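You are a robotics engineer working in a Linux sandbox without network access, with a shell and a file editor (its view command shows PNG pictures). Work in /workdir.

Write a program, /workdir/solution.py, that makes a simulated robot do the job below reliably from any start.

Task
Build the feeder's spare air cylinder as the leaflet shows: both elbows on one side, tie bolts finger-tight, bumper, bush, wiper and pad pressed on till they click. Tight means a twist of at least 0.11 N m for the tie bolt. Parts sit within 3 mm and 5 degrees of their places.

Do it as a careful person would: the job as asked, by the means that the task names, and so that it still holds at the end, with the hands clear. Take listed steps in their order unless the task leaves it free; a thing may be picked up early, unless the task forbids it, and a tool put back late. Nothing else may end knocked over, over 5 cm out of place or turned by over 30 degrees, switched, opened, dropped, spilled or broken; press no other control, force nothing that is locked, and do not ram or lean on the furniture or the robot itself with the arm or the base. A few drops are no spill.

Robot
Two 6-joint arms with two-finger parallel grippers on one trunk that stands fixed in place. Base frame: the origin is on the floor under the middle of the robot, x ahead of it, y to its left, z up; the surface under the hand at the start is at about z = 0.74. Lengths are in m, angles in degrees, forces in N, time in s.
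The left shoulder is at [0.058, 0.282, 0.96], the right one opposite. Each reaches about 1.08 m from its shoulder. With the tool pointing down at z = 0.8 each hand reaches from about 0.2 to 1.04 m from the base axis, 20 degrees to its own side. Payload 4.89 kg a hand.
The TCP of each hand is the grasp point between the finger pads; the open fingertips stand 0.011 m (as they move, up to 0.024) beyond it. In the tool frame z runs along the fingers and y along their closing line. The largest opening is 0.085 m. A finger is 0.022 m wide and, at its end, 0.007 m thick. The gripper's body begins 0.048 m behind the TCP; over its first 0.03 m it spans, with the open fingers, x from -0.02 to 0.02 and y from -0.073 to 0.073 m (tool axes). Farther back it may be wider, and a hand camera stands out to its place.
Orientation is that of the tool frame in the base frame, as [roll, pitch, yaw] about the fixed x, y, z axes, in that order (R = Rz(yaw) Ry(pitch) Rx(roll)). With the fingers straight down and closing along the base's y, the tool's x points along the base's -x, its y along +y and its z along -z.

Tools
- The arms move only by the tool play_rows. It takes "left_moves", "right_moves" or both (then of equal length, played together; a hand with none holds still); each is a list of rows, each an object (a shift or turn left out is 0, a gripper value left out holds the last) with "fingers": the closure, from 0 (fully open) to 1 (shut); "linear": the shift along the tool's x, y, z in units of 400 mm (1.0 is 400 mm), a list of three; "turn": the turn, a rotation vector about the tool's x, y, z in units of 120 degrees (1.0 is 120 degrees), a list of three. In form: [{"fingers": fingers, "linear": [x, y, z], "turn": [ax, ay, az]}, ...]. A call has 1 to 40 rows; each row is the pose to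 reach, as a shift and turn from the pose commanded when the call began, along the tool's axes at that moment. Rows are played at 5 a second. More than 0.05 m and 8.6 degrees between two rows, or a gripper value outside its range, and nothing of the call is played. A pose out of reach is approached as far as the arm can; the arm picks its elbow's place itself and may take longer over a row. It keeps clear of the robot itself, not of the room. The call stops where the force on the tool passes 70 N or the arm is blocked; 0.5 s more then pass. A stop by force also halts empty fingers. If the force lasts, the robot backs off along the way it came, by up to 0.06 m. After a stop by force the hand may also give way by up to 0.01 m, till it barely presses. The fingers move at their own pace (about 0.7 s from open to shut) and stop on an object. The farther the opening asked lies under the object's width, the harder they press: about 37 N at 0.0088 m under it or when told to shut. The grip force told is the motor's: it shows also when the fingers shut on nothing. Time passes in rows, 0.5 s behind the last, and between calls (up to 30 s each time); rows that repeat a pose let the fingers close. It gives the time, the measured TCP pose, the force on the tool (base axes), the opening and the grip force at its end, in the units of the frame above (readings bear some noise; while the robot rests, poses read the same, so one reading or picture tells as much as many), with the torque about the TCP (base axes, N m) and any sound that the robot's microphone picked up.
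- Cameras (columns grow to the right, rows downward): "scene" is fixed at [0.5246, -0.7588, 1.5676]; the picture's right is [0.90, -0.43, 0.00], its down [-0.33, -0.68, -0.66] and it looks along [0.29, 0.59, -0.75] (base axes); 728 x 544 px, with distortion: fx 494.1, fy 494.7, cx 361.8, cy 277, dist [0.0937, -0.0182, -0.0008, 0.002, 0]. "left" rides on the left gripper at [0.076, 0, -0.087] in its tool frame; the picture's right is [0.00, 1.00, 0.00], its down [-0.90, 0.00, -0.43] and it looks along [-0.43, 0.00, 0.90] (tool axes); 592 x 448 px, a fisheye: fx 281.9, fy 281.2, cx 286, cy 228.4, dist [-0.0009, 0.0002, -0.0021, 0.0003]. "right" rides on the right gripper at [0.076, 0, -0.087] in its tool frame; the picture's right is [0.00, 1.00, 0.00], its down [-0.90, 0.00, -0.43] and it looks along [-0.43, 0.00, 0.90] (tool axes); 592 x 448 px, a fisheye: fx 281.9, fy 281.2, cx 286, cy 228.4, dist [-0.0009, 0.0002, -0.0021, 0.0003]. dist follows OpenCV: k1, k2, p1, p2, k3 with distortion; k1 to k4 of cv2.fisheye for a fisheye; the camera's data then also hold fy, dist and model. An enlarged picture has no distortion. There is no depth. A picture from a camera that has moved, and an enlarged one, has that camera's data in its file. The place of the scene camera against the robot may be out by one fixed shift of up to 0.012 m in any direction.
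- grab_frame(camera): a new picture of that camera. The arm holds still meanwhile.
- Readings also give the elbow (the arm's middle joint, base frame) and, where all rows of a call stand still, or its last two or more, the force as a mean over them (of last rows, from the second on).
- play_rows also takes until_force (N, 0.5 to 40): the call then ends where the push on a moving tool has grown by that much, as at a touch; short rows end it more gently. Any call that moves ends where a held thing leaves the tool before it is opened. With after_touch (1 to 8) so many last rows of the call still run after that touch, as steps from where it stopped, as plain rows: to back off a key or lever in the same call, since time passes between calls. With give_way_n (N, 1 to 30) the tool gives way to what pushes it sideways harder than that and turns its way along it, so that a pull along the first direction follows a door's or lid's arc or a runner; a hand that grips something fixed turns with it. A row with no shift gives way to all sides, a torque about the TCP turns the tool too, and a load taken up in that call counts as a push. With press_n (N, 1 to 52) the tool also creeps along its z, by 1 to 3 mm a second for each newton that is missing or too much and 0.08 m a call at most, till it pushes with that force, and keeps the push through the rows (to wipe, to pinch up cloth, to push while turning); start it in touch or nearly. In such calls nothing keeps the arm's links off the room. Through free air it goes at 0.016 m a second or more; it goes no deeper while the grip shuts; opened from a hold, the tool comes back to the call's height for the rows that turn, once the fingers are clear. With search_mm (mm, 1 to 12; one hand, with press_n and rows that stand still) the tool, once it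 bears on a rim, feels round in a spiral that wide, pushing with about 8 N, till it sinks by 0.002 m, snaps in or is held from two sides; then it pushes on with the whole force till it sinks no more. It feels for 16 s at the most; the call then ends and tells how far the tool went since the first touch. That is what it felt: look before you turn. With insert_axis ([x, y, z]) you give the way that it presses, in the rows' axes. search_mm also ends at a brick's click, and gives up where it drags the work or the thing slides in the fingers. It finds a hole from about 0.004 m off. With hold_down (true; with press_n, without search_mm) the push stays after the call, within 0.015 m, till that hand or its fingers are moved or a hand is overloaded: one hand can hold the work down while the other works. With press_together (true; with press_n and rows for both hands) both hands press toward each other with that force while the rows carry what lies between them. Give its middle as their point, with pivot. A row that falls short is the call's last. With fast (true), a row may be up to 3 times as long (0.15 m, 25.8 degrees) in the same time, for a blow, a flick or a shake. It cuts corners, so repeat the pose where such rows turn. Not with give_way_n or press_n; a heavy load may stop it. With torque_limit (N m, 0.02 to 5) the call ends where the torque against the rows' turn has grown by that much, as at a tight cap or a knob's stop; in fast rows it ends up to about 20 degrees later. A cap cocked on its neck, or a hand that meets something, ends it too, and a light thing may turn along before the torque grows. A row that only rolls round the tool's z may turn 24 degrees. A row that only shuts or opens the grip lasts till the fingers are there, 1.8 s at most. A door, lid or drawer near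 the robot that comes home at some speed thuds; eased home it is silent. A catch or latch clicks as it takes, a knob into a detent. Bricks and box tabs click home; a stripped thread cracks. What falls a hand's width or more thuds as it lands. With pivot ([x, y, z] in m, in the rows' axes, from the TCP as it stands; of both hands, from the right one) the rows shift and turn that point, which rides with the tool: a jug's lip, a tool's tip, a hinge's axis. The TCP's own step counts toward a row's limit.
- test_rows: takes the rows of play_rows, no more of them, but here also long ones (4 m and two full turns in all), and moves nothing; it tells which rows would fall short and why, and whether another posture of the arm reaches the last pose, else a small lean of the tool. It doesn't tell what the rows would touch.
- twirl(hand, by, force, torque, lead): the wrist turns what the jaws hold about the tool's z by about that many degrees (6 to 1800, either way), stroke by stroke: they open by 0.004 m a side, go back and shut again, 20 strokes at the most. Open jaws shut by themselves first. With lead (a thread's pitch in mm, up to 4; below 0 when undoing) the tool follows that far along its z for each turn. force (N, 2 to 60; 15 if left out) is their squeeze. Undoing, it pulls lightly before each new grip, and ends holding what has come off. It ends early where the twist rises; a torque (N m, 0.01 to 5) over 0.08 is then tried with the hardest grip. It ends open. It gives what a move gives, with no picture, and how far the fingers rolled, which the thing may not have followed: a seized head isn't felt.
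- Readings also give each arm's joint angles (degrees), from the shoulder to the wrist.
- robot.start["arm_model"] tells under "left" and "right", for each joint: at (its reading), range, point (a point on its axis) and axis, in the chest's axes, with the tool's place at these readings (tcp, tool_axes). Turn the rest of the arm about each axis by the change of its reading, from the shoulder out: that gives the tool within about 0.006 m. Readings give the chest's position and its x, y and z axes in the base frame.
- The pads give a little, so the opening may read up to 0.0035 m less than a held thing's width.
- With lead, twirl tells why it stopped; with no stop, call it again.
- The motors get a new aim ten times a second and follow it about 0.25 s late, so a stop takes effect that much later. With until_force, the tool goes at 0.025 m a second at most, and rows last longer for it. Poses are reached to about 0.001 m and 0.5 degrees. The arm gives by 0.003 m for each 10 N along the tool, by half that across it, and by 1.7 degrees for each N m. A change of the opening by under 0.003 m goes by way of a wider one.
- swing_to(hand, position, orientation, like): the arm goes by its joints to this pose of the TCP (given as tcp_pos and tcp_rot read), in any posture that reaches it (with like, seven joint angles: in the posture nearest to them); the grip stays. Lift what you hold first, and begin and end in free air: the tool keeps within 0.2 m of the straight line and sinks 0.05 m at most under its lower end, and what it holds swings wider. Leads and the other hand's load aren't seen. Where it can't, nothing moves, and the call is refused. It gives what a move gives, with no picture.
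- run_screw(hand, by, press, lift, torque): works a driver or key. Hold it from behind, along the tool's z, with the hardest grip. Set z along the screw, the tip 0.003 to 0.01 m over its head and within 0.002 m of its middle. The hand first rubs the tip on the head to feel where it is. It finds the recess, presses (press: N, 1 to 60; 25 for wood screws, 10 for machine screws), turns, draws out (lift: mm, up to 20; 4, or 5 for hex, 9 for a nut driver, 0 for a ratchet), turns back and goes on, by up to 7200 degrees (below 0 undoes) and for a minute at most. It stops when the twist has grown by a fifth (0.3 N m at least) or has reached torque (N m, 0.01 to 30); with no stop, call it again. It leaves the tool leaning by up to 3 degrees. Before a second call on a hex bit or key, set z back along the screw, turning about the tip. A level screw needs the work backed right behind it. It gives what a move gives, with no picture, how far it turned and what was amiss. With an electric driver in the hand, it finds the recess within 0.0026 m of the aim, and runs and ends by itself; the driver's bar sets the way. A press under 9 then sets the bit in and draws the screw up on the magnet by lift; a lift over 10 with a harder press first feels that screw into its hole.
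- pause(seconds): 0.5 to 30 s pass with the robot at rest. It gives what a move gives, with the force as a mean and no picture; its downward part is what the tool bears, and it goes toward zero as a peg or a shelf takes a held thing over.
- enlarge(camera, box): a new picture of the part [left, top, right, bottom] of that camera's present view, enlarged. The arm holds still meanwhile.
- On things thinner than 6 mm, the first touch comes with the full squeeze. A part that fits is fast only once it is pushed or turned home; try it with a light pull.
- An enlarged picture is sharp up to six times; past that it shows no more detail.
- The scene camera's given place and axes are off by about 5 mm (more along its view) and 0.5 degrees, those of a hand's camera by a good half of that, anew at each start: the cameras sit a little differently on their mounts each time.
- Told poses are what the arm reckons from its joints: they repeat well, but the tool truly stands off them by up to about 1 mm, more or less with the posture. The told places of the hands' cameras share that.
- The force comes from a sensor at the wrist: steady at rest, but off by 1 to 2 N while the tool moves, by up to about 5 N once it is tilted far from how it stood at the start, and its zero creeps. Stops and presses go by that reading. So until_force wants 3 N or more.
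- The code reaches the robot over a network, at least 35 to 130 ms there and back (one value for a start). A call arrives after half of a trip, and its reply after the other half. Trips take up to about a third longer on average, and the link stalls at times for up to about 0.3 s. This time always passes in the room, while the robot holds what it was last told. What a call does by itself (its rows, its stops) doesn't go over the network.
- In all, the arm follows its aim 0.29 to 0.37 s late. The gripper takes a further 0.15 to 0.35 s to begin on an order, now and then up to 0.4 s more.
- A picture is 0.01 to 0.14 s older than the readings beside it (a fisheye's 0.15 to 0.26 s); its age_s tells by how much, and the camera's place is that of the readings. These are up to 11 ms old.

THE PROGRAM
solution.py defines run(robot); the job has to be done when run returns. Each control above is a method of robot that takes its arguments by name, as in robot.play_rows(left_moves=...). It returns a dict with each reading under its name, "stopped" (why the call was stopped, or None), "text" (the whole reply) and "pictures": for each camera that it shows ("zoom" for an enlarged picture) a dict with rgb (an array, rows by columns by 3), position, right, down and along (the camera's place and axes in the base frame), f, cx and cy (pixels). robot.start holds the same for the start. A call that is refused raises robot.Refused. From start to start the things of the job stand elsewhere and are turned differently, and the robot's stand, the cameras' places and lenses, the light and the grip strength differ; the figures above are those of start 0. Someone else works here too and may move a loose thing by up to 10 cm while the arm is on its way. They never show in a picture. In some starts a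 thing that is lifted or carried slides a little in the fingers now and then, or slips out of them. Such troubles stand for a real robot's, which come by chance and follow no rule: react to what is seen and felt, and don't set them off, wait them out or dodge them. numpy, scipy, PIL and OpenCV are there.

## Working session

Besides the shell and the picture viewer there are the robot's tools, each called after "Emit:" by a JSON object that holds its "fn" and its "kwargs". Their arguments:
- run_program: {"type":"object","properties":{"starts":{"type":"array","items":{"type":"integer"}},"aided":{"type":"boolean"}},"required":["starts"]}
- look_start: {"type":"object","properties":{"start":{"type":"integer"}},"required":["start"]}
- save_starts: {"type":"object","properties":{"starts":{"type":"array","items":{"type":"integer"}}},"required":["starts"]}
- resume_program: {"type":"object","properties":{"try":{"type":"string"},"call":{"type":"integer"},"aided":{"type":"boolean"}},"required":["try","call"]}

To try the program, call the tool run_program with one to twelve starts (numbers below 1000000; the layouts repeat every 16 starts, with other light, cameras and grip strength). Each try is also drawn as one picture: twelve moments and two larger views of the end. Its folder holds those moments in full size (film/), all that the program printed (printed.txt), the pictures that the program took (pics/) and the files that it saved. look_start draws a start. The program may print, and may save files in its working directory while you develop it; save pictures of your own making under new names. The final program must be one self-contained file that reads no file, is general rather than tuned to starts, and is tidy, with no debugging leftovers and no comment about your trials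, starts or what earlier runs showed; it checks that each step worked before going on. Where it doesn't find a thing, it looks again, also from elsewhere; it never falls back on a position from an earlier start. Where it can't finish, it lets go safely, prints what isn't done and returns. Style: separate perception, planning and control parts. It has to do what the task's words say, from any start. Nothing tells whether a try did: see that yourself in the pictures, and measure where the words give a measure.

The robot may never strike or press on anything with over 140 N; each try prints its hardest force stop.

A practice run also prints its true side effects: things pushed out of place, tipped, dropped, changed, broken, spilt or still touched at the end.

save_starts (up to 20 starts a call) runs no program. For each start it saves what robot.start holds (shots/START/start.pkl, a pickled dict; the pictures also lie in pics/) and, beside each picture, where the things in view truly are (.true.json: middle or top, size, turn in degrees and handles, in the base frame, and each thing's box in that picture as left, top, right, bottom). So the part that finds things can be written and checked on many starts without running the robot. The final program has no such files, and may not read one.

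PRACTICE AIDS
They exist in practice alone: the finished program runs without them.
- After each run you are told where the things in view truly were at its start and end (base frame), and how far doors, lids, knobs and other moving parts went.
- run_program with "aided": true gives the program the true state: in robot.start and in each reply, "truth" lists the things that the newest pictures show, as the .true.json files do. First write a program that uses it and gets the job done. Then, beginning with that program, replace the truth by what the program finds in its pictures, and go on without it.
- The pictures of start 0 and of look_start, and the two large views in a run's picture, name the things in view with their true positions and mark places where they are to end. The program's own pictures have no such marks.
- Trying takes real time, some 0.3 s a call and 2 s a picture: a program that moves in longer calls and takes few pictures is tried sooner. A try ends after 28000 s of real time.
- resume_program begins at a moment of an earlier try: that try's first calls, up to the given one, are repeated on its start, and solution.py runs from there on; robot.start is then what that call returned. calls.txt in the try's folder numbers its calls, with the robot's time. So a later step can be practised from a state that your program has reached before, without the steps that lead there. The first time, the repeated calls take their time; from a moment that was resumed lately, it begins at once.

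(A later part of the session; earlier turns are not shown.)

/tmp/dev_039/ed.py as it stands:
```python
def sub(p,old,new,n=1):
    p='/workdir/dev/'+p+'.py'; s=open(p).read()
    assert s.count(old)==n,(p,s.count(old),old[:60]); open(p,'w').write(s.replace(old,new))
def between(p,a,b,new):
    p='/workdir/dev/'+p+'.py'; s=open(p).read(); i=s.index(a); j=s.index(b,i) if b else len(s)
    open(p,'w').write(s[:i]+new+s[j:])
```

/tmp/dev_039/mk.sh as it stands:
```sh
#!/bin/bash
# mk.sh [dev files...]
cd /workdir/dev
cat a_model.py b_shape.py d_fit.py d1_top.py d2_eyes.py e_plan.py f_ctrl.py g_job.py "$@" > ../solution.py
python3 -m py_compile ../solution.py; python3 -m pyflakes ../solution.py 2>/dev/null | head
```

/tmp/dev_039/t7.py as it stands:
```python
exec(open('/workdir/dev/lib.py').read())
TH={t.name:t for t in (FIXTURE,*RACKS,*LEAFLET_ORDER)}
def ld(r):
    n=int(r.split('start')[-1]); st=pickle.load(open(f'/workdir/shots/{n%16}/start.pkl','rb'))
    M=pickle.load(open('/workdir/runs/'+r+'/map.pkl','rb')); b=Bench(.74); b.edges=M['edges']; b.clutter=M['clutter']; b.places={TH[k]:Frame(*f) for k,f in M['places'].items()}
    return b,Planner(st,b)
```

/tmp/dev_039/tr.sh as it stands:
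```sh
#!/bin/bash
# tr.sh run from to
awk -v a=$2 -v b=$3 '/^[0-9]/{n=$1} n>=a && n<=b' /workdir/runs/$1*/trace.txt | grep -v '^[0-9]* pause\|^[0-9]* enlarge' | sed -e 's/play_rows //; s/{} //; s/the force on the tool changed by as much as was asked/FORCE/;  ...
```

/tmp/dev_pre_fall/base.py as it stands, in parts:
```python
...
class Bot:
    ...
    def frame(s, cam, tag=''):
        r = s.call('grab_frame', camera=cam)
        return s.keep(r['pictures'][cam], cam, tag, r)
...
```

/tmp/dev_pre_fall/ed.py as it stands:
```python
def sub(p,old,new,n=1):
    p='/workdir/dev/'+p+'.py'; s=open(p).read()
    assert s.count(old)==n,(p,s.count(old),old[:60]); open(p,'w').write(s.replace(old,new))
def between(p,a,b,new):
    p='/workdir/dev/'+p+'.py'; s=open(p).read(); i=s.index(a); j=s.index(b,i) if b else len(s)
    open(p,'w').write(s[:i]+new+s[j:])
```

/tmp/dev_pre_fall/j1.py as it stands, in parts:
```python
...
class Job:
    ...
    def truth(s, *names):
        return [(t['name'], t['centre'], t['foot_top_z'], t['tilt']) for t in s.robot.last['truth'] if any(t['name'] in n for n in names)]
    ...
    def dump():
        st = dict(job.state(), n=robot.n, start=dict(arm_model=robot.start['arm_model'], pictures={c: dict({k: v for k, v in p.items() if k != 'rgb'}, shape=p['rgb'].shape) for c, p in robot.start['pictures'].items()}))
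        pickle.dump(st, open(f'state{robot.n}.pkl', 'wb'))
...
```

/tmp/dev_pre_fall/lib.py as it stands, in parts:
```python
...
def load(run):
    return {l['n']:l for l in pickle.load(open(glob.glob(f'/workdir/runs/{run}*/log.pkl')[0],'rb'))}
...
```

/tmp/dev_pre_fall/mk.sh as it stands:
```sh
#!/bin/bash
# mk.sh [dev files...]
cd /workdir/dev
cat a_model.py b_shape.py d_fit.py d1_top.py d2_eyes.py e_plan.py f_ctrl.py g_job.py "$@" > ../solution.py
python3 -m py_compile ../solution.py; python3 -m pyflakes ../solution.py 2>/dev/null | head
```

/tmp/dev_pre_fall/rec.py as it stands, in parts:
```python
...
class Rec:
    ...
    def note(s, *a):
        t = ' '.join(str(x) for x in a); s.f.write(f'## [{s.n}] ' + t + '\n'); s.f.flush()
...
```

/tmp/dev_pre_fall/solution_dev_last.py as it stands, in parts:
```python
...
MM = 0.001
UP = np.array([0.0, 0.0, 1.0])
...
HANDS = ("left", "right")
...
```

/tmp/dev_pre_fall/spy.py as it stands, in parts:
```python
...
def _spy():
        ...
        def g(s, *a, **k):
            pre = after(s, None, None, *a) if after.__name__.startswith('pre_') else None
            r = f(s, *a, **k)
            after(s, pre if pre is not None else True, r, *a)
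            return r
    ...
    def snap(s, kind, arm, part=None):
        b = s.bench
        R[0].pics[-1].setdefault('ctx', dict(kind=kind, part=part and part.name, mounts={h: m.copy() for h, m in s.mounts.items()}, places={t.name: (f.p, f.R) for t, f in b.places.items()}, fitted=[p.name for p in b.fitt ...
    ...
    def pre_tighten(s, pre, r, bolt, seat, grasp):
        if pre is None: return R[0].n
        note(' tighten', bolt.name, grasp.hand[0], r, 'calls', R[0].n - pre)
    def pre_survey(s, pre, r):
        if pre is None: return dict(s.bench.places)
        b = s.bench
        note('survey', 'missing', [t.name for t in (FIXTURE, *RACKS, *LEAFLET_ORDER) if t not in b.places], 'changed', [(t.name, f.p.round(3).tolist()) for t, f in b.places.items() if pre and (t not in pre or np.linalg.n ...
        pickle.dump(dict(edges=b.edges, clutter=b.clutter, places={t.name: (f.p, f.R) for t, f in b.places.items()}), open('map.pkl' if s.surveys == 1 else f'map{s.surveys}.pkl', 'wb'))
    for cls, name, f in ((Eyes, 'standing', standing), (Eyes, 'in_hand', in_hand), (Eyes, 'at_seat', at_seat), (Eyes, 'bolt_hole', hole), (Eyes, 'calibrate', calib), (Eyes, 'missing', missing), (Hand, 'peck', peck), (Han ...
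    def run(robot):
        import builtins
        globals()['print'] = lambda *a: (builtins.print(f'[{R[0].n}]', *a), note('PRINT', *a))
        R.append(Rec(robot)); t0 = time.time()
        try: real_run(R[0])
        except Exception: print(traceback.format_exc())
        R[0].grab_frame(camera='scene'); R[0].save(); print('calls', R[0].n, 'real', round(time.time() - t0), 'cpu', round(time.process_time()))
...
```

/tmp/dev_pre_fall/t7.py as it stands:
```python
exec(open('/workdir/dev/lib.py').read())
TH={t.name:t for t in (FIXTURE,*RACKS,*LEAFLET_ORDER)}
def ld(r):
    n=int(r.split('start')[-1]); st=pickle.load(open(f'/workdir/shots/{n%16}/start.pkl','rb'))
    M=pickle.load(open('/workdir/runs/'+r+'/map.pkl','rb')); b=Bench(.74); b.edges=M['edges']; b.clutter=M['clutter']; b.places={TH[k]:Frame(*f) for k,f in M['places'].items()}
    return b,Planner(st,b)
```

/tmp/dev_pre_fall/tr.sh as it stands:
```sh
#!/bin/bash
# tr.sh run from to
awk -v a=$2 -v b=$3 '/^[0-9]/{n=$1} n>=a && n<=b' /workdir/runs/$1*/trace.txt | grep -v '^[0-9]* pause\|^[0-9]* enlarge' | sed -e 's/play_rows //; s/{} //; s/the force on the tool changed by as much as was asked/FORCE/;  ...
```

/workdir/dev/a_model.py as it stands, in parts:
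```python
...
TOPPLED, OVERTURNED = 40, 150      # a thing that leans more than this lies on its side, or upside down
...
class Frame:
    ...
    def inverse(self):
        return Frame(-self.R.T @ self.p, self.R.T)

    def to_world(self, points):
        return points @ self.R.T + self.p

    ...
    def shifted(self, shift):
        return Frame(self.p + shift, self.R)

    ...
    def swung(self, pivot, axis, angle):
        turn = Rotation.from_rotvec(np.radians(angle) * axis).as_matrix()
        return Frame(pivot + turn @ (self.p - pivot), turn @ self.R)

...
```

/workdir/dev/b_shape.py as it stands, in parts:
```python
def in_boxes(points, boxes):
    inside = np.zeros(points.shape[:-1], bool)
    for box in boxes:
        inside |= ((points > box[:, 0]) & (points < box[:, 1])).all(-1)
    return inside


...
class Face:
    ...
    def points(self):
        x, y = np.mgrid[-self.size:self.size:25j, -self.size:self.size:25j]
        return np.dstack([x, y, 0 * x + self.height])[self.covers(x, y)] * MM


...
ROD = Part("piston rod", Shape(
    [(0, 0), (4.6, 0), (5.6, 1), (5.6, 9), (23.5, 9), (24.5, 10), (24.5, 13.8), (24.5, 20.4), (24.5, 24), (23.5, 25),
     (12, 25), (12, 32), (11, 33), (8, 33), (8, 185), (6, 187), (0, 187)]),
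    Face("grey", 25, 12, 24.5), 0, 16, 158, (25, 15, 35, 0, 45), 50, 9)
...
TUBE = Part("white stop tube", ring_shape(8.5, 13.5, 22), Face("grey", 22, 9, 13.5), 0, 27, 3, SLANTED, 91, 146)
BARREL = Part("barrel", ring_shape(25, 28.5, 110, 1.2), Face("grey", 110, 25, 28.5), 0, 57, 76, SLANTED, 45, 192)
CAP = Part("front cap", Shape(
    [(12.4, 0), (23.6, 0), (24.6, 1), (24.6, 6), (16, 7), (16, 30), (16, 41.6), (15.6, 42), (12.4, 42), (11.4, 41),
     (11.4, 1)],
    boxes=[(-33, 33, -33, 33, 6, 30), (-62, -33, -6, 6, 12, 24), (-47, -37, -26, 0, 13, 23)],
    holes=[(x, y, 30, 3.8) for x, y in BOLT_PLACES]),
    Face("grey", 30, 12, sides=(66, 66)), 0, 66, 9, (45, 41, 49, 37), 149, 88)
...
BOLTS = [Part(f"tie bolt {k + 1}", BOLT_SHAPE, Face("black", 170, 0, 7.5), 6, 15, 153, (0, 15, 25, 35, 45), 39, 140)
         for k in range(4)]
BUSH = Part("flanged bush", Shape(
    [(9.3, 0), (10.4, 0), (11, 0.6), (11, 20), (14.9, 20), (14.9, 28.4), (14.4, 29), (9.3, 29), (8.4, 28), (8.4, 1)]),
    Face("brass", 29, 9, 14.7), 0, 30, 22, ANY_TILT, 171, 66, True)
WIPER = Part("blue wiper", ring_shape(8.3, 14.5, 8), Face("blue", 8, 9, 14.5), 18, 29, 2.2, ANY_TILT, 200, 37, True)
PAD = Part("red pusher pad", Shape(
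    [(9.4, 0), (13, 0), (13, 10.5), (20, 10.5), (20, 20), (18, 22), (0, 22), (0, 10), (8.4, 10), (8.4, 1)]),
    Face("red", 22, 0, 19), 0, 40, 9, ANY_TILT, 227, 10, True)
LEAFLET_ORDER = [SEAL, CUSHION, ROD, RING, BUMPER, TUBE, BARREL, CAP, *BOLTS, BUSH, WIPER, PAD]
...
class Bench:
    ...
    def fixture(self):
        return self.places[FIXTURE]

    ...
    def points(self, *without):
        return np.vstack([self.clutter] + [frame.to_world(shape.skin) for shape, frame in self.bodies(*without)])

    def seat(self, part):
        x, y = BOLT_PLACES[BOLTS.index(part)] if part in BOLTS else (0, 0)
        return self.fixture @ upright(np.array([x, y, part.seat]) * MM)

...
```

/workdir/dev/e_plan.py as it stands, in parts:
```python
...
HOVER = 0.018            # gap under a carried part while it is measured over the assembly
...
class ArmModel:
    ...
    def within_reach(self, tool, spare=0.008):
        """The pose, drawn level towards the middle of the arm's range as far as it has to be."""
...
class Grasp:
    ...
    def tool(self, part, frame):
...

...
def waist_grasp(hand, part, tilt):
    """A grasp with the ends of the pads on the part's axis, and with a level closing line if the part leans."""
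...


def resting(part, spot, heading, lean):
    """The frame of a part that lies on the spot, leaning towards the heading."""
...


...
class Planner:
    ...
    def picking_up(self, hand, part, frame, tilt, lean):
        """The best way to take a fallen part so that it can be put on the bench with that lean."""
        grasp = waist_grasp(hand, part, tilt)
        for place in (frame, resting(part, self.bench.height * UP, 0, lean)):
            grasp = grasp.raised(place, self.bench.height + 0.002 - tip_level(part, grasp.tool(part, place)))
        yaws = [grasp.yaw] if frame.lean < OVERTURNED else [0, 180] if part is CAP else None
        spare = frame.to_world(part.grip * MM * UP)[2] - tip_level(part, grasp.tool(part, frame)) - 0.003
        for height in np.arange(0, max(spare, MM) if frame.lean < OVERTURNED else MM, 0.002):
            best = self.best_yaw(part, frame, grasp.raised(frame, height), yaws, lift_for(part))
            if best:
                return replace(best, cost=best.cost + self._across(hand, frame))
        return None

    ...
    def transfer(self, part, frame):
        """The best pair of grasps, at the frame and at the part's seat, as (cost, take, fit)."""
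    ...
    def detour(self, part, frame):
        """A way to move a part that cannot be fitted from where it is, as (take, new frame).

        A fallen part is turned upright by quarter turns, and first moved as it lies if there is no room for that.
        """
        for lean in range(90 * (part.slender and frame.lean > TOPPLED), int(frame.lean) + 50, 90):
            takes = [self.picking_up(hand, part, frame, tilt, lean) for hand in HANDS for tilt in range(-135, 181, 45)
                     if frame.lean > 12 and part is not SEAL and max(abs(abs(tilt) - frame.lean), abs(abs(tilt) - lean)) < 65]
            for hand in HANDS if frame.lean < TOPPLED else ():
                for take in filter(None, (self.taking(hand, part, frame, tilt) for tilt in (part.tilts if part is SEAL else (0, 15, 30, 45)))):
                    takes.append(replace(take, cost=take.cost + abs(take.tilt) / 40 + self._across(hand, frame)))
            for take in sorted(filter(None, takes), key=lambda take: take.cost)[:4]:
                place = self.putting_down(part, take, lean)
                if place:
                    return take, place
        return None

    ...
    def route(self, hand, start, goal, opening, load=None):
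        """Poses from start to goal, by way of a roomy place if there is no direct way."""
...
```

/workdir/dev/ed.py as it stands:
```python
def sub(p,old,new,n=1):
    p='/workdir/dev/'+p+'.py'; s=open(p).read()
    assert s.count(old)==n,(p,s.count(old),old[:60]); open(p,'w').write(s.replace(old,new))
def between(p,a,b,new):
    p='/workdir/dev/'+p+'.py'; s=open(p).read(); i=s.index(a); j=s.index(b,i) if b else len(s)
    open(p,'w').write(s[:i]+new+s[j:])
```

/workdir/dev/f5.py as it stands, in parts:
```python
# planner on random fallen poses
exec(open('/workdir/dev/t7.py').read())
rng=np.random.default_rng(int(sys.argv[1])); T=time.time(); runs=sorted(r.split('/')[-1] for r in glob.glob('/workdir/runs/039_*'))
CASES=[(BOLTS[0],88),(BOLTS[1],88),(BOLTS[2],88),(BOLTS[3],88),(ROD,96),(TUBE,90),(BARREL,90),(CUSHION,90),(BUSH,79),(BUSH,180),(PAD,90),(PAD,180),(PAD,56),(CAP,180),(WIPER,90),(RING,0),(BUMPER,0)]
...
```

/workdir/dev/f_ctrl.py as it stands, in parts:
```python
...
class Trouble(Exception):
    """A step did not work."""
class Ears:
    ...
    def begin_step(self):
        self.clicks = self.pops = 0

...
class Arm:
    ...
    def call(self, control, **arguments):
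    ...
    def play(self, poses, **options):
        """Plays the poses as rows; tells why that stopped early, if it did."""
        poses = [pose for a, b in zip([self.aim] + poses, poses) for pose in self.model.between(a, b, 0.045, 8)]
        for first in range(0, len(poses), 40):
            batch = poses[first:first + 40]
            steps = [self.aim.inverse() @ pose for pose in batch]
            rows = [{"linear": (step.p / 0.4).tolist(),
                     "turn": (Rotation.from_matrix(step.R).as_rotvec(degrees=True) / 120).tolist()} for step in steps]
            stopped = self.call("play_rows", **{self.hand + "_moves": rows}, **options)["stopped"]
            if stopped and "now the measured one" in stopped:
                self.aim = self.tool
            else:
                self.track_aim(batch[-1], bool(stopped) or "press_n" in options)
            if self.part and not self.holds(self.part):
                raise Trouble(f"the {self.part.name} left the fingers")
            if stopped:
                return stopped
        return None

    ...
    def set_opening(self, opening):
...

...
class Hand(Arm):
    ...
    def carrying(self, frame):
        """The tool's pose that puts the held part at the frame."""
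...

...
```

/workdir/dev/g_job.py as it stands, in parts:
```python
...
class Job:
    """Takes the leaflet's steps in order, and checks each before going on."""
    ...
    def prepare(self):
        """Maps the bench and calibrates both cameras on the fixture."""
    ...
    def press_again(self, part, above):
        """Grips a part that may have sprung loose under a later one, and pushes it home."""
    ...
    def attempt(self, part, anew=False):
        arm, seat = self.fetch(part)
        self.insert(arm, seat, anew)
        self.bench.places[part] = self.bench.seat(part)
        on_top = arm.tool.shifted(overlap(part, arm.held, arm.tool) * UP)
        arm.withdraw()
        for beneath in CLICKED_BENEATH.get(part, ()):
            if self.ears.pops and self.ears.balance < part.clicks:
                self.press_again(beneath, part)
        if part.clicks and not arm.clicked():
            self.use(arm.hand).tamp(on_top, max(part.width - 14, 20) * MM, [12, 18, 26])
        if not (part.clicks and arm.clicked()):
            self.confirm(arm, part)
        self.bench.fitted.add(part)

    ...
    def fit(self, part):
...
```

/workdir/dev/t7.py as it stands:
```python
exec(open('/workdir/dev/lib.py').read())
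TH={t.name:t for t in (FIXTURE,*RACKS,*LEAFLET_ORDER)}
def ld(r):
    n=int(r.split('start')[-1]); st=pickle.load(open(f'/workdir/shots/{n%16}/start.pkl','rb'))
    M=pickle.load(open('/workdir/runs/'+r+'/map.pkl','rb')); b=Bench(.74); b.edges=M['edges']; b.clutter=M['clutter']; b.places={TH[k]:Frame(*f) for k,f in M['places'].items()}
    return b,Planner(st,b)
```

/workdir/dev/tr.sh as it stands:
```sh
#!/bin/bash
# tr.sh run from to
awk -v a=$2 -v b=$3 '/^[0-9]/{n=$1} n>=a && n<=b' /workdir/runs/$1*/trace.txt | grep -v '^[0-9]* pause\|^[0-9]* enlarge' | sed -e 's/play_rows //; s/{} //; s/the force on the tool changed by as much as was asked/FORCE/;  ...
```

```bash
cd /workdir; grep 'press_n' runs/*/trace.txt | grep 'snap\|pop' | sed -e 's/ t=[0-9.]*//; s/ T\[[^]]*\]//; s/play_rows//; s/runs.//; s/.trace.txt//' | cut -c1-220; echo; grep "'press_n': \(12\|18\|26\)" runs/*/trace.txt | grep -v 'snap\|pop' | sed -e 's/ t=[0-9.]*//; s/ T\[[^]]*\]//; s/play_rows//; s/runs.//; s/.trace.txt//' | cut -c1-160 | tail -20
```

```text
025_start11:313  {'press_n': 14} l n=6 [0.6259, -0.0394, 0.9629] [-176.7, -0.3, -180.0] F[-1.1, 0.8, 12.7] o=0.0292 g=30.0 heard: snap
028_start27:995  {'press_n': 32} l n=6 [0.626, -0.0395, 0.9617] [179.4, -0.2, 179.8] F[-3.0, 4.2, 32.1] o=0.0287 g=37.4 heard: snap
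028_start29:1237  {'press_n': 10} r n=6 [0.6229, 0.0608, 0.958] [179.3, 0.2, 179.9] F[-4.7, 1.2, 9.4] o=0.0295 g=21.6 heard: snap
039_start46:1091  {'press_n': 10} l n=6 [0.7754, 0.06, 0.9929] [179.9, -0.5, 179.8] F[-0.1, 0.7, -0.1] o=0.028 g=21.0 heard: pop
039_start48:1085  {'press_n': 10} r n=6 [0.7741, -0.0397, 1.0015] [-179.8, 15.0, -165.0] F[-4.6, 0.8, 2.1] o=0.0399 g=32.8 heard: snap
039_start48:1165  {'press_n': 26} r n=10 [0.7757, -0.0408, 1.0124] [-179.5, 0.7, -165.2] F[-1.7, -2.4, 25.6] o=0.0269 g=3.1 heard: pop
039_start54:917  {'press_n': 10} r n=6 [0.6746, -0.0399, 0.9567] [-179.9, 0.5, -179.9] F[-3.3, -0.6, 13.1] o=0.0295 g=34.9 heard: snap

037_start34:168  {'press_n': 12} l n=10 [0.6756, 0.0601, 1.012] [-179.8, 0.4, 165.2] F[-2.6, 0.3, 12.9] o=0.0263 g=0.7 
037_start34:169  {'press_n': 18} l n=10 [0.6756, 0.0599, 1.012] [-179.8, 0.7, 165.2] F[-0.6, -0.5, 18.0] o=0.0266 g=0.8 
037_start34:170  {'press_n': 26} l n=10 [0.6755, 0.0599, 1.0118] [-179.8, 0.9, 165.2] F[-1.2, -0.3, 25.4] o=0.0266 g=1.6 
037_start34:190  {'press_n': 12} l n=10 [0.6756, 0.06, 1.0121] [-179.9, 0.1, 165.2] F[-0.2, -0.6, 13.2] o=0.0263 g=0.1 
037_start34:191  {'press_n': 18} l n=10 [0.6757, 0.0598, 1.0119] [-179.9, 0.3, 165.2] F[-0.2, -0.5, 18.2] o=0.0266 g=1.3 
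037_start34:192  {'press_n': 26} l n=10 [0.6758, 0.0596, 1.0118] [180.0, 0.5, 165.2] F[-0.1, 0.0, 26.4] o=0.0266 g=2.6 
039_start48:1094  {'press_n': 12} r n=10 [0.7746, -0.0395, 1.0147] [-179.9, 15.3, -165.0] F[-0.8, 0.1, 11.4] o=0.0269 g=1.2 
039_start48:1095  {'press_n': 18} r n=10 [0.7746, -0.0393, 1.0146] [-179.9, 15.5, -165.0] F[-1.2, -0.6, 17.8] o=0.0269 g=1.9 
039_start48:1096  {'press_n': 26} r n=10 [0.7745, -0.0393, 1.0146] [-179.8, 15.9, -165.0] F[-2.1, -1.2, 26.2] o=0.0269 g=5.7 
039_start48:1117  {'press_n': 12} r n=10 [0.7747, -0.0397, 1.0128] [-180.0, 0.5, -165.0] F[-0.7, 0.8, 11.0] o=0.0269 g=0.3 
039_start48:1118  {'press_n': 18} r n=10 [0.7749, -0.0395, 1.0127] [180.0, 0.7, -165.0] F[-0.6, 0.8, 17.8] o=0.0269 g=0.9 
039_start48:1119  {'press_n': 26} r n=10 [0.7751, -0.0406, 1.0123] [-179.7, 0.6, -165.0] F[-1.3, -1.9, 25.3] o=0.0276 g=3.4 
039_start48:1140  {'press_n': 12} r n=10 [0.7741, -0.0396, 1.0128] [-179.9, 0.5, -165.0] F[-1.2, -0.2, 12.0] o=0.0262 g=0.0 
039_start48:1141  {'press_n': 18} r n=10 [0.7741, -0.0395, 1.0127] [-179.9, 0.6, -165.0] F[-1.9, -0.3, 19.2] o=0.0269 g=1.7 
039_start48:1142  {'press_n': 26} r n=10 [0.774, -0.04, 1.0124] [179.9, 0.3, -165.1] F[-1.2, 0.1, 23.0] o=0.0248 g=0.1 
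039_start48:1163  {'press_n': 12} r n=10 [0.7748, -0.0394, 1.0129] [180.0, 0.4, -165.1] F[-1.4, 0.4, 12.6] o=0.0262 g=0.5 
039_start48:1164  {'press_n': 18} r n=10 [0.7747, -0.0394, 1.0128] [180.0, 0.5, -165.1] F[-1.9, 0.2, 18.0] o=0.0269 g=1.6 
039_start48:1186  {'press_n': 12} r n=10 [0.7751, -0.0399, 1.0128] [-180.0, 0.5, -165.2] F[-0.7, 1.3, 12.9] o=0.0262 g=0.8 
039_start48:1187  {'press_n': 18} r n=10 [0.775, -0.0401, 1.0127] [-180.0, 0.6, -165.2] F[-0.4, 0.8, 18.2] o=0.0269 g=1.6 
039_start48:1188  {'press_n': 26} r n=10 [0.7747, -0.0406, 1.0122] [-179.7, 0.6, -165.2] F[-1.4, -0.8, 25.8] o=0.0252 g=3.2 
```

```bash
cd /workdir; dev/tr.sh 039_start46 1080 1104 260 | sed -e 's/ t=[0-9.]*//; s/ T\[[^]]*\]//'; dev/tr.sh 039_start75 944 960 260 | sed -e 's/ t=[0-9.]*//; s/ T\[[^]]*\]//'
```

```text
## [1081]  seen blue wiper l [-15.  -0.  -0.] d=[0.61 0.83 0.21] r=[ 0.   -0.   -0.01] 0.95 ([0.625, 0.121, 0.762], 0.758, 0)
1082 l n=1 [0.6248, 0.1211, 0.7982] [-179.9, 0.0, 164.8] F[0.6, 1.5, -0.1] o=0.0435 g=0.0 
1083 {'uf': 4.5} l n=4 [0.625, 0.121, 0.7842] [-179.9, 0.0, 164.8] F[0.1, 0.2, -0.8] o=0.0435 g=0.1 
1084 l n=1 [0.6251, 0.121, 0.7842] [-179.9, 0.0, 164.8] F[0.1, 0.3, -0.8] o=0.028 g=20.4 
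1085 {'uf': 6} l n=8 [0.6248, 0.121, 0.819] [-179.9, 0.0, 164.8] F[-0.7, 1.2, -0.3] o=0.028 g=21.0 
1086 l n=13 [0.7754, 0.0592, 1.0206] [179.8, -0.1, 179.4] F[0.0, 0.9, -0.3] o=0.028 g=20.7 
## [1088]  hand [-1. -0.  0.] d=[ 0.38 -0.02  0.  ] r=[-0.14 -0.49 -0.  ] 1.0 0.91
1089 l n=1 [0.7754, 0.0592, 1.0203] [-180.0, -0.6, 179.8] F[-0.4, 0.2, -0.1] o=0.028 g=21.5 
1090 {'uf': 7} l n=11 [0.7754, 0.059, 1.0002] [179.9, -0.6, 179.8] F[0.1, 1.1, 0.3] o=0.028 g=21.6 stopped in row 7: FORCE
1091 {'press_n': 10} l n=6 [0.7754, 0.06, 0.9929] [179.9, -0.5, 179.8] F[-0.1, 0.7, -0.1] o=0.028 g=21.0 heard: pop
1092 {'uf': 7} l n=5 [0.7754, 0.0597, 0.9703] [179.9, -0.5, 179.8] F[0.2, 0.3, -0.5] o=0.028 g=20.3 
## [1092]   peck [0. 0.] d=[ 0.32 -0.04  4.41] r=[ 0.18 -0.06  0.18] [0.2, 0.3, -0.5] -1
1093 {'uf': 11} l n=15 [0.7751, 0.06, 0.9653] [179.9, -0.5, 179.8] F[0.3, 1.4, 0.5] o=0.028 g=20.5 heard: snap | stopped in row 15: FORCE
1094 l n=1 [0.7756, 0.0596, 0.9655] [179.9, -0.5, 179.8] F[0.4, 0.8, -0.5] o=0.0375 g=0.1 
1095 l n=2 [0.7756, 0.0597, 0.9933] [179.9, -0.5, 179.8] F[0.0, 1.2, -0.8] o=0.0375 g=0.1 
1096 l n=1 [0.7754, 0.0598, 0.9932] [179.9, -0.5, 179.8] F[0.6, 1.2, -1.3] o=0.0375 g=0.1 
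1097 l n=6 [0.7757, 0.0597, 0.9918] [-179.8, 0.1, 179.8] F[0.0, 1.1, 0.2] o=0.0372 g=0.1 
1098 l n=2 [0.775, 0.0597, 0.9711] [-179.8, 0.1, 179.8] F[-0.2, 0.5, -0.1] o=0.0375 g=0.1 
1099 {'uf': 4.5} l n=4 [0.7748, 0.0599, 0.9564] [-179.8, 0.1, 179.8] F[-0.1, 1.0, -0.2] o=0.0375 g=0.1 
1100 l n=1 [0.7747, 0.0607, 0.9568] [-179.9, 0.1, 179.8] F[-0.1, 3.0, 0.5] o=0.0293 g=21.4 heard: snap
1101 {'uf': 11} l n=12 [0.775, 0.0607, 0.9559] [180.0, 0.2, 179.7] F[1.1, 0.7, -0.1] o=0.0293 g=20.7 stopped in row 11: FORCE
1102 l n=1 [0.7751, 0.0593, 0.9558] [180.0, 0.2, 179.7] F[-0.3, 0.4, 0.5] o=0.0375 g=0.1 
1103 l n=2 [0.7745, 0.0597, 0.985] [180.0, 0.3, 179.7] F[0.0, 0.8, -0.2] o=0.0375 g=0.0 
1104 l n=17 [0.3602, 0.2997, 1.1007] [179.9, 0.0, 179.7] F[0.2, 0.9, -0.6] o=0.0375 g=0.1 
944 l n=1 [0.6248, -0.0397, 1.0205] [-179.2, -0.3, 179.9] F[0.3, 0.0, 0.0] o=0.0288 g=36.7 
945 {'uf': 7} l n=11 [0.6244, -0.0395, 0.9992] [-179.2, -0.4, 179.9] F[1.1, 0.8, -1.0] o=0.0288 g=36.8 stopped in row 7: FORCE
946 {'press_n': 10} l n=6 [0.6246, -0.039, 0.9742] [-179.2, -0.4, 179.9] F[1.3, 0.2, -0.3] o=0.0288 g=36.7 
947 {'uf': 7} l n=1 [0.6239, -0.0393, 0.97] [-179.2, -0.3, 179.9] F[1.5, 0.2, 0.2] o=0.0288 g=36.9 
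## [947]   peck [0. 0.] d=[-0.43  0.11  4.02] r=[ 0.07 -0.21 -0.19] [1.5, 0.2, 0.2] 0
948 l n=1 [0.624, -0.0393, 0.97] [-179.2, -0.3, -179.6] F[1.7, 0.1, -0.1] o=0.0288 g=19.4 
949 {'uf': 11} l n=14 [0.6244, -0.0383, 0.9656] [-179.3, -0.3, -179.6] F[0.2, 3.7, 0.8] o=0.0288 g=19.6 heard: snap | stopped in row 13: FORCE
950 l n=1 [0.6245, -0.0402, 0.9654] [-179.3, -0.3, -179.6] F[0.6, 0.1, -0.4] o=0.0372 g=0.1 heard: pop
951 l n=2 [0.6245, -0.0401, 0.9936] [-179.3, -0.3, -179.6] F[0.9, 0.0, -0.6] o=0.0372 g=0.0 
952 l n=1 [0.6244, -0.0401, 0.9936] [-179.3, -0.3, -179.6] F[0.8, 0.3, -0.9] o=0.0372 g=0.1 
953 l n=6 [0.6246, -0.0408, 0.9912] [180.0, -0.2, -179.9] F[0.9, 0.1, 0.3] o=0.0367 g=0.1 
954 l n=1 [0.6256, -0.0404, 0.9715] [180.0, -0.3, -179.9] F[1.1, 0.4, 0.0] o=0.0367 g=0.1 
955 {'uf': 4.5} l n=4 [0.6253, -0.0401, 0.956] [180.0, -0.2, -179.9] F[0.7, 0.3, 0.3] o=0.0367 g=0.0 
956 l n=1 [0.6253, -0.0388, 0.9565] [179.8, 0.1, -179.9] F[-0.1, 4.8, 0.8] o=0.0288 g=36.6 heard: snap
957 l n=1 [0.6253, -0.0388, 0.9565] [179.8, 0.2, -179.9] F[0.6, 0.0, 0.2] o=0.0288 g=22.8 
958 {'uf': 11} l n=12 [0.6253, -0.0388, 0.9565] [179.8, 0.2, -179.9] F[-0.1, 3.3, 0.9] o=0.0288 g=23.0 stopped in row 9: FORCE
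959 l n=1 [0.6256, -0.0397, 0.9565] [-179.7, 0.2, -179.9] F[1.0, 0.2, -0.1] o=0.038 g=0.0 
960 l n=2 [0.6251, -0.0395, 0.985] [-179.7, 0.3, -179.9] F[0.5, 0.1, -0.2] o=0.038 g=0.0 
```

```bash
cd /workdir; export OMP_NUM_THREADS=1; cat > /tmp/e.py <<'EOF'
exec(open('/workdir/dev/ed.py').read())
sub('g_job','[12, 18, 26]','[12, 18]')
EOF
python3 /tmp/e.py; cat > dev/f6.py <<'EOF'
# why fallen poses fail
exec(open('/workdir/dev/t7.py').read())
rng=np.random.default_rng(int(sys.argv[1])); T=time.time(); runs=sorted(r.split('/')[-1] for r in glob.glob('/workdir/runs/039_*'))
CASES=[(BOLTS[0],88),(BOLTS[1],88),(BOLTS[2],88),(BOLTS[3],88),(ROD,96),(TUBE,90),(BARREL,90),(BUSH,79),(BUSH,180),(PAD,180),(PAD,56)]
F=[]; N=0
while time.time()-T<float(sys.argv[2]):
  for part,lean in CASES:
    r=runs[rng.integers(len(runs))]; b,P=ld(r); N+=1
    o=b.places[part].p
    for p in LEAFLET_ORDER[:LEAFLET_ORDER.index(part)]: b.places[p]=b.seat(p); b.fitted.add(p)
    tree=cKDTree(b.points(part)[:,:2])
    while 1:
        c=o+(b.fixture.p-o)*rng.uniform(0,1)+np.r_[rng.normal(0,.09,2),0]; c[2]=.74
        f=resting(part,c,rng.uniform(0,360),lean)
        gap=tree.query(f.to_world(part.shape.skin)[:,:2])[0].min()
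        if gap>.002 and in_boxes(c[:2],[b.edges]): break
    b.places[part]=f
    if P.transfer(part,f)[1] or P.detour(part,f): continue
    takes=[(h[0],t,round(g.cost,1)) for h in HANDS for t in range(-135,181,45) if abs(abs(t)-f.lean)<65 for g in [P.picking_up(h,part,f,t,90)] if g]
    w=f.to_world((part.grip*MM+waist_grasp('left',part,90).offset[2])*UP)
    near=min(((np.linalg.norm((fr.to_world(t.shape.skin)-w)[:,:2],axis=1).min(),t.name) for t,fr in b.places.items() if t is not part))
    print(r,part.name,lean,w[:2].round(3),'head',round(f.heading),'near',round(near[0]*1000),near[1],'clutter',round(np.linalg.norm((b.clutter-w)[:,:2],axis=1).min()*1000),takes,flush=True)
    F.append((r,part.name,f.p,f.R))
pickle.dump(F,open(f'/tmp/f6_{sys.argv[1]}.pkl','wb')); print('total',N)
EOF
(python3 dev/f6.py 1 200 > /tmp/o1 &  python3 dev/f6.py 2 200 > /tmp/o2; wait); cat /tmp/o1 /tmp/o2
```

```text
039_start49 white stop tube 90 [0.961 0.1  ] head -117 near 129 fixture clutter 50 []
039_start63 red pusher pad 56 [ 0.903 -0.102] head -55 near 23 fixture clutter 161 []
039_start45 tie bolt 1 88 [ 0.847 -0.098] head 141 near 96 bolt holder clutter 43 []
039_start75 tie bolt 2 88 [ 0.717 -0.147] head 0 near 15 bolt holder clutter 135 []
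039_start46 tie bolt 3 88 [ 0.937 -0.345] head -70 near 77 red pusher pad clutter 34 []
039_start50 white stop tube 90 [0.8   0.119] head -152 near 19 barrel clutter 124 []
039_start54 barrel 90 [ 0.808 -0.003] head -163 near 37 bolt holder clutter 116 []
039_start49 tie bolt 1 88 [0.699 0.097] head 77 near 23 fixture clutter 311 []
039_start48 barrel 90 [ 0.976 -0.114] head -18 near 154 fixture clutter 37 []
039_start58 red pusher pad 56 [ 0.733 -0.223] head 2 near 29 bolt holder clutter 243 []
039_start55 tie bolt 3 88 [ 0.884 -0.171] head -137 near 24 bolt holder clutter 180 []
039_start54 tie bolt 1 88 [ 0.753 -0.096] head 70 near 21 fixture clutter 171 []
039_start50 tie bolt 3 88 [0.755 0.064] head 141 near 24 fixture clutter 169 []
039_start57 piston rod 96 [0.952 0.209] head 78 near 50 piston stand clutter 48 []
039_start55 white stop tube 90 [0.946 0.145] head 124 near 27 piston stand clutter 108 []
039_start46 red pusher pad 56 [ 0.936 -0.281] head -134 near 43 bolt holder clutter 82 []
039_start58 piston rod 96 [0.767 0.248] head -117 near 25 piston stand clutter 169 []
039_start58 white stop tube 90 [ 0.642 -0.071] head -72 near 24 fixture clutter 305 []
039_start63 red pusher pad 56 [ 0.89  -0.344] head 121 near 27 bolt holder clutter 167 []
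039_start57 tie bolt 3 88 [ 0.861 -0.266] head -63 near 34 bolt holder clutter 176 []
039_start49 tie bolt 4 88 [0.888 0.057] head 58 near 57 fixture clutter 122 []
039_start50 piston rod 96 [0.786 0.165] head -141 near 61 barrel clutter 138 []
039_start57 white stop tube 90 [0.982 0.109] head 90 near 141 piston stand clutter 23 []
039_start63 red pusher pad 56 [ 0.824 -0.187] head 70 near 48 bolt holder clutter 240 []
039_start49 tie bolt 3 88 [ 0.924 -0.099] head -70 near 102 bolt holder clutter 102 []Traceback (most recent call last):
  File "/workdir/dev/f6.py", line 9, in <module>
    o=b.places[part].p
      ~~~~~~~~^^^^^^
KeyError: Part(name='tie bolt 4', shape=<__main__.Shape object at 0x7fc66ad3edd0>, face=Face(colour='black', height=170, inner=0, outer=7.5, sides=(inf, inf)), foot=6, width=15, grip=153, tilts=(0, 15, 25, 35, 45), seat=39, entry=140, clicks=False)
Traceback (most recent call last):
  File "/workdir/dev/f6.py", line 9, in <module>
    o=b.places[part].p
      ~~~~~~~~^^^^^^
KeyError: Part(name='tie bolt 4', shape=<__main__.Shape object at 0x7f2cd102edd0>, face=Face(colour='black', height=170, inner=0, outer=7.5, sides=(inf, inf)), foot=6, width=15, grip=153, tilts=(0, 15, 25, 35, 45), seat=39, entry=140, clicks=False)
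```

```bash
cd /workdir; export OMP_NUM_THREADS=1; cat > /tmp/e.py <<'EOF'
exec(open('/workdir/dev/ed.py').read())
sub('e_plan','yaws = [grasp.yaw] if frame.lean < OVERTURNED else [0, 180] if part is CAP else None','yaws = [grasp.yaw] if frame.lean < OVERTURNED or part is CAP else None')
sub('e_plan','for tilt in range(-135, 181, 45)','for tilt in range(-165, 181, 15)')
sub('spy','''    for cls, name, f in (''','''    def truth(part):
        return [(t['centre'], t['tilt']) for t in R[0].last.get('truth') or [] if t['name'] in part.name and (t['tilt'] > 10 or 'bolt' not in part.name)]
    def desc(part, f): return f and f'mid={f.to_world(part.shape.height / 2 * UP).round(3).tolist()} lean={f.lean:.0f} head={f.heading:.0f}'
    def around(s, pre, r, arm, part, spot): snap(s, 'examine', None, part); R[0].pics[-1]['ctx']['spot'] = spot
    def examine(s, pre, r, part, spot): note('EXAMINE', part.name, spot.round(3).tolist(), desc(part, s.bench.places.get(part)), *truth(part))
    def detour(s, pre, r, part, frame): note('DETOUR', part.name, desc(part, frame), '->', r and (r[0].hand[0], r[0].yaw, r[0].tilt, round(r[0].cost, 1), desc(part, r[1])))
    for cls, name, f in ((Eyes, 'around', around), (Job, 'examine', examine), (Planner, 'detour', detour), ''')
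sub('f6','    o=b.places[part].p\n','    if part not in b.places: continue\n    o=b.places[part].p\n')
EOF
python3 /tmp/e.py; python3 - <<'EOF'
import pickle
for n in range(16,36):
    s=pickle.load(open(f'/workdir/shots/{n}/start.pkl','rb')); print(n, s['pictures']['scene']['f'], s['pictures']['left']['f'], end='; ')
EOF
cat > dev/mkx.py <<'EOF'
# mkx.py : writes x4_plan.py from a dict start->parts
import pickle,sys
plan=eval(sys.argv[1]); out={}
for n,v in plan.items():
    s=pickle.load(open(f'/workdir/shots/{n}/start.pkl','rb')); out[round(s['pictures']['scene']['f'],1),round(s['pictures']['left']['f'],1)]=v
open('/workdir/dev/x4_plan.py','w').write(f'\n\nDROPS={out!r}\nSEED={sys.argv[2] if len(sys.argv)>2 else 0}\n')
EOF
cat > dev/x4.py <<'EOF'


_insert = Job.insert
_todo = []
def _ins(s, arm, seat, anew):
    part = arm.part
    if part in _todo:
        _todo.remove(part); rng = s.rng
        goal = arm.model.within_reach(arm.carrying(seat.shifted((part.entry * MM + HOVER) * UP)), 0.004)
        path = s.planner.route(arm.hand, arm.aim, goal, arm.opening, (part.shape, arm.hold))
        k = int(rng.integers(1, max(len(path) - 2, 2)))
        path = path + path[-1:] * 3
        arm.play(path[:k])
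        tip = rng.uniform(3, 9) * rng.choice([-1, 1])
        poses = [p.swung(p.p, p.R[:, 1], tip * (i + 1)) for i, p in enumerate(path[k:k + 3])]
        steps = [arm.aim.inverse() @ p for p in poses]
        rows = [dict(linear=(q.p / 0.4).tolist(), turn=(Rotation.from_matrix(q.R).as_rotvec(degrees=True) / 120).tolist(), fingers=float(max(0, 1 - (arm.opening + 0.012) / 0.085))) for q in steps]
        arm.call('play_rows', **{arm.hand + '_moves': rows}, fast=True); arm.aim = arm.tool
        arm.set_opening(0)
        arm.robot.note('DROP', part.name, arm.tool.p)
        raise Trouble(f"the {part.name} was dropped by the harness")
    return _insert(s, arm, seat, anew)
Job.insert = _ins
def _build(s):
    pics = s.eyes.robot.start['pictures']
    names = DROPS[round(pics['scene']['f'], 1), round(pics['left']['f'], 1)].split()
    _todo.extend(eval(n) for n in names)
    s.rng = np.random.default_rng(int(pics['left']['f'] * 10) + SEED)
    s.prepare()
    for part in LEAFLET_ORDER:
        try: s.fit(part)
        except Trouble as t:
            print('GAVE UP', t)
            if part in (ROD, BARREL, CAP, BUSH): return
    if PAD in s.bench.fitted:
        for p in (BUSH, WIPER):
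            s.ears.begin_step()
            try: s.press_again(p, PAD)
            except Trouble as t: print('press_again', t)
            print('pressed again', p.name, s.ears.clicks, s.ears.pops)
Job.build = _build
Job.ATTEMPTS = 5
EOF
python3 dev/mkx.py "{16:'CUSHION BOLTS[2] BUSH',17:'ROD BUSH',18:'TUBE BOLTS[0] PAD',19:'BARREL BUSH',20:'CAP WIPER',21:'SEAL BOLTS[3] PAD',22:'RING BOLTS[1] BUSH',23:'BUMPER BOLTS[2] PAD',24:'ROD WIPER BOLTS[1]',25:'BARREL BOLTS[0] BUSH',26:'TUBE PAD',27:'CAP BOLTS[3] BUSH'}"; dev/mk.sh rec.py x4_plan.py x4.py spy.py
```

```text
16 589.8 281.9; 17 638.7 281.9; 18 725.3 281.9; 19 633.4 281.9; 20 563.3 281.9; 21 659.3 281.9; 22 574.8 281.9; 23 725.3 281.9; 24 627.4 281.9; 25 615.2 281.9; 26 725.3 281.9; 27 700.5 281.9; 28 562.9 281.9; 29 429.7 281.9; 30 625.2 281.9; 31 613.0 281.9; 32 521.7 281.9; 33 530.0 281.9; 34 600.2 281.9; 35 544.0 281.9; 
```

```bash
cd /workdir; export OMP_NUM_THREADS=1; sed -i "s/round(s\['pictures'\]\['left'\]\['f'\],1)/round(s['pictures']['scene']['position'][0],2)/" dev/mkx.py; sed -i "s/round(pics\['left'\]\['f'\], 1)/round(pics['scene']['position'][0], 2)/; s/int(pics\['left'\]\['f'\] \* 10)/int(abs(pics['scene']['position'][0]) * 1e4)/" dev/x4.py
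python3 dev/mkx.py "{16:'CUSHION BOLTS[2] BUSH',17:'ROD BUSH',18:'TUBE BOLTS[0] PAD',19:'BARREL BUSH',20:'CAP WIPER',21:'SEAL BOLTS[3] PAD',22:'RING BOLTS[1] BUSH',23:'BUMPER BOLTS[2] PAD',24:'ROD WIPER BOLTS[1]',25:'BARREL BOLTS[0] BUSH',26:'TUBE PAD',27:'CAP BOLTS[3] BUSH'}"; cat dev/x4_plan.py; dev/mk.sh rec.py x4_plan.py x4.py spy.py; (timeout 280 python3 dev/t6.py 0 '039_*' > /tmp/o1 2>&1 & timeout 280 python3 dev/t6.py 1 '039_*' > /tmp/o2 2>&1; wait); cat /tmp/o1 /tmp/o2 | cut -c1-520
```

```text
DROPS={(589.8, np.float64(0.29)): 'CUSHION BOLTS[2] BUSH', (638.7, np.float64(0.38)): 'ROD BUSH', (725.3, np.float64(0.25)): 'TUBE BOLTS[0] PAD', (633.4, np.float64(0.25)): 'BARREL BUSH', (563.3, np.float64(0.48)): 'CAP WIPER', (659.3, np.float64(0.15)): 'SEAL BOLTS[3] PAD', (574.8, np.float64(0.32)): 'RING BOLTS[1] BUSH', (725.3, np.float64(0.47)): 'BUMPER BOLTS[2] PAD', (627.4, np.float64(0.38)): 'ROD WIPER BOLTS[1]', (615.2, np.float64(0.5)): 'BARREL BOLTS[0] BUSH', (725.3, np.float64(0.17)): 'TUBE PAD', (700.5, np.float64(0.24)): 'CAP BOLTS[3] BUSH'}
SEED=0
44 12 views [6, 6]; prise 30 7 0.1; seal l7 0.0/0.0; cushion r0 0.2/0.0; rod l25 0.0/0.0; ring l45 0.0/0.2; bumper l45 0.0/0.3; tube l45 0.7/1.0; barrel r45 0.0/0.2; cap r45 0.6/0.3; 1 r15 0.0/3.0; 2 r15 0.0/0.4; 3 r25 0.0/1.2; 4 r15 0.0/0.5; turn r1.0 r1.0 r1.3 l1.0; bush r0 0.0/1.0; wiper l0 0.0/1.3; pad r0 0.0/0.0
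Traceback (most recent call last):
  File "/workdir/dev/t6.py", line 13, in <module>
    f=b.places[part]; c,t,q=P.transfer(part,f)
      ~~~~~~~~^^^^^^
KeyError: Part(name='tie bolt 4', shape=<__main__.Shape object at 0x7ff6c4f3aeb0>, face=Face(colour='black', height=170, inner=0, outer=7.5, sides=(inf, inf)), foot=6, width=15, grip=153, tilts=(0, 15, 25, 35, 45), seat=39, entry=140, clicks=False)
45 11 views [6, 6]; prise 60 -7 0.1; seal l7 0.4/0.0; cushion r0 0.5/0.0; rod l25 0.0/0.0; ring l45 0.0/0.2; bumper l45 0.1/0.3; tube l45 0.6/1.0; barrel r45 0.0/0.2; cap r45 0.3/0.3; 1 r0 0.0/1.1; 2 r0 0.0/1.1; 3 r0 0.0/1.2; 4 r0 0.0/1.2; turn r1.0 r1.0 l1.0 l1.0; bush r0 0.0/1.0; wiper l0 0.0/0.6; pad r0 1.1/0.0
Traceback (most recent call last):
  File "/workdir/dev/t6.py", line 13, in <module>
    f=b.places[part]; c,t,q=P.transfer(part,f)
      ~~~~~~~~^^^^^^
KeyError: Part(name='tie bolt 4', shape=<__main__.Shape object at 0x7f9147636dd0>, face=Face(colour='black', height=170, inner=0, outer=7.5, sides=(inf, inf)), foot=6, width=15, grip=153, tilts=(0, 15, 25, 35, 45), seat=39, entry=140, clicks=False)
```

```bash
cd /workdir; grep -h 'survey' runs/039_*/trace.txt | cut -c1-170; tail -c 300 solution.py
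```

```text
## [21] survey missing [] changed []
## [941] survey missing ['flanged bush'] changed []
## [967] survey missing [] changed [('flanged bush', [0.743, -0.485, 0.74])]
## [992] survey missing ['flanged bush'] changed []
## [1018] survey missing ['flanged bush'] changed []
## [1044] survey missing ['flanged bush'] changed []
## [1070] survey missing ['flanged bush'] changed []
## [21] survey missing [] changed []
## [147] survey missing [] changed [('piston rod', [0.783, 0.445, 0.74])]
## [21] survey missing ['tie bolt 4'] changed []
## [41] survey missing [] changed [('bolt holder', [0.84, -0.19, 0.74]), ('tie bolt 2', [0.84, -0.166, 0.746]), ('tie bolt 3', [0.852, -0.209, 0.746]), ('tie bolt 4', [0.
## [222] survey missing [] changed [('white stop tube', [0.806, 0.402, 0.74])]
## [282] survey missing [] changed [('barrel', [0.912, 0.015, 0.74])]
## [21] survey missing ['tie bolt 4'] changed []
## [41] survey missing [] changed [('tie bolt 1', [0.789, -0.262, 0.746]), ('tie bolt 2', [0.771, -0.304, 0.746]), ('tie bolt 3', [0.766, -0.346, 0.746]), ('tie bolt 4', 
## [969] survey missing [] changed [('flanged bush', [0.931, -0.454, 0.74])]
## [1071] survey missing [] changed [('red pusher pad', [0.693, -0.097, 0.74])]
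## [21] survey missing [] changed []
## [21] survey missing [] changed []
## [203] survey missing [] changed [('white stop tube', [0.599, 0.302, 0.74])]
## [21] survey missing [] changed []
## [21] survey missing [] changed []
## [21] survey missing [] changed []
## [21] survey missing [] changed []
## [252] survey missing [] changed [('front cap', [0.589, -0.291, 0.74])]
## [335] survey missing [] changed [('tie bolt 2', [0.82, -0.109, 0.746])]
## [1017] survey missing ['flanged bush'] changed []
## [1043] survey missing ['flanged bush'] changed []
## [1069] survey missing ['flanged bush'] changed []
## [1095] survey missing ['flanged bush'] changed []
## [1121] survey missing ['flanged bush'] changed []
## [1147] survey missing ['flanged bush'] changed []
## [21] survey missing [] changed []
## [122] survey missing [] changed [('black cushion', [0.934, 0.096, 0.74])]
## [21] survey missing [] changed []
te('PRINT', *a))
        R.append(Rec(robot)); t0 = time.time()
        try: real_run(R[0])
        except Exception: print(traceback.format_exc())
        R[0].grab_frame(camera='scene'); R[0].save(); print('calls', R[0].n, 'real', round(time.time() - t0), 'cpu', round(time.process_time()))
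_spy()
```

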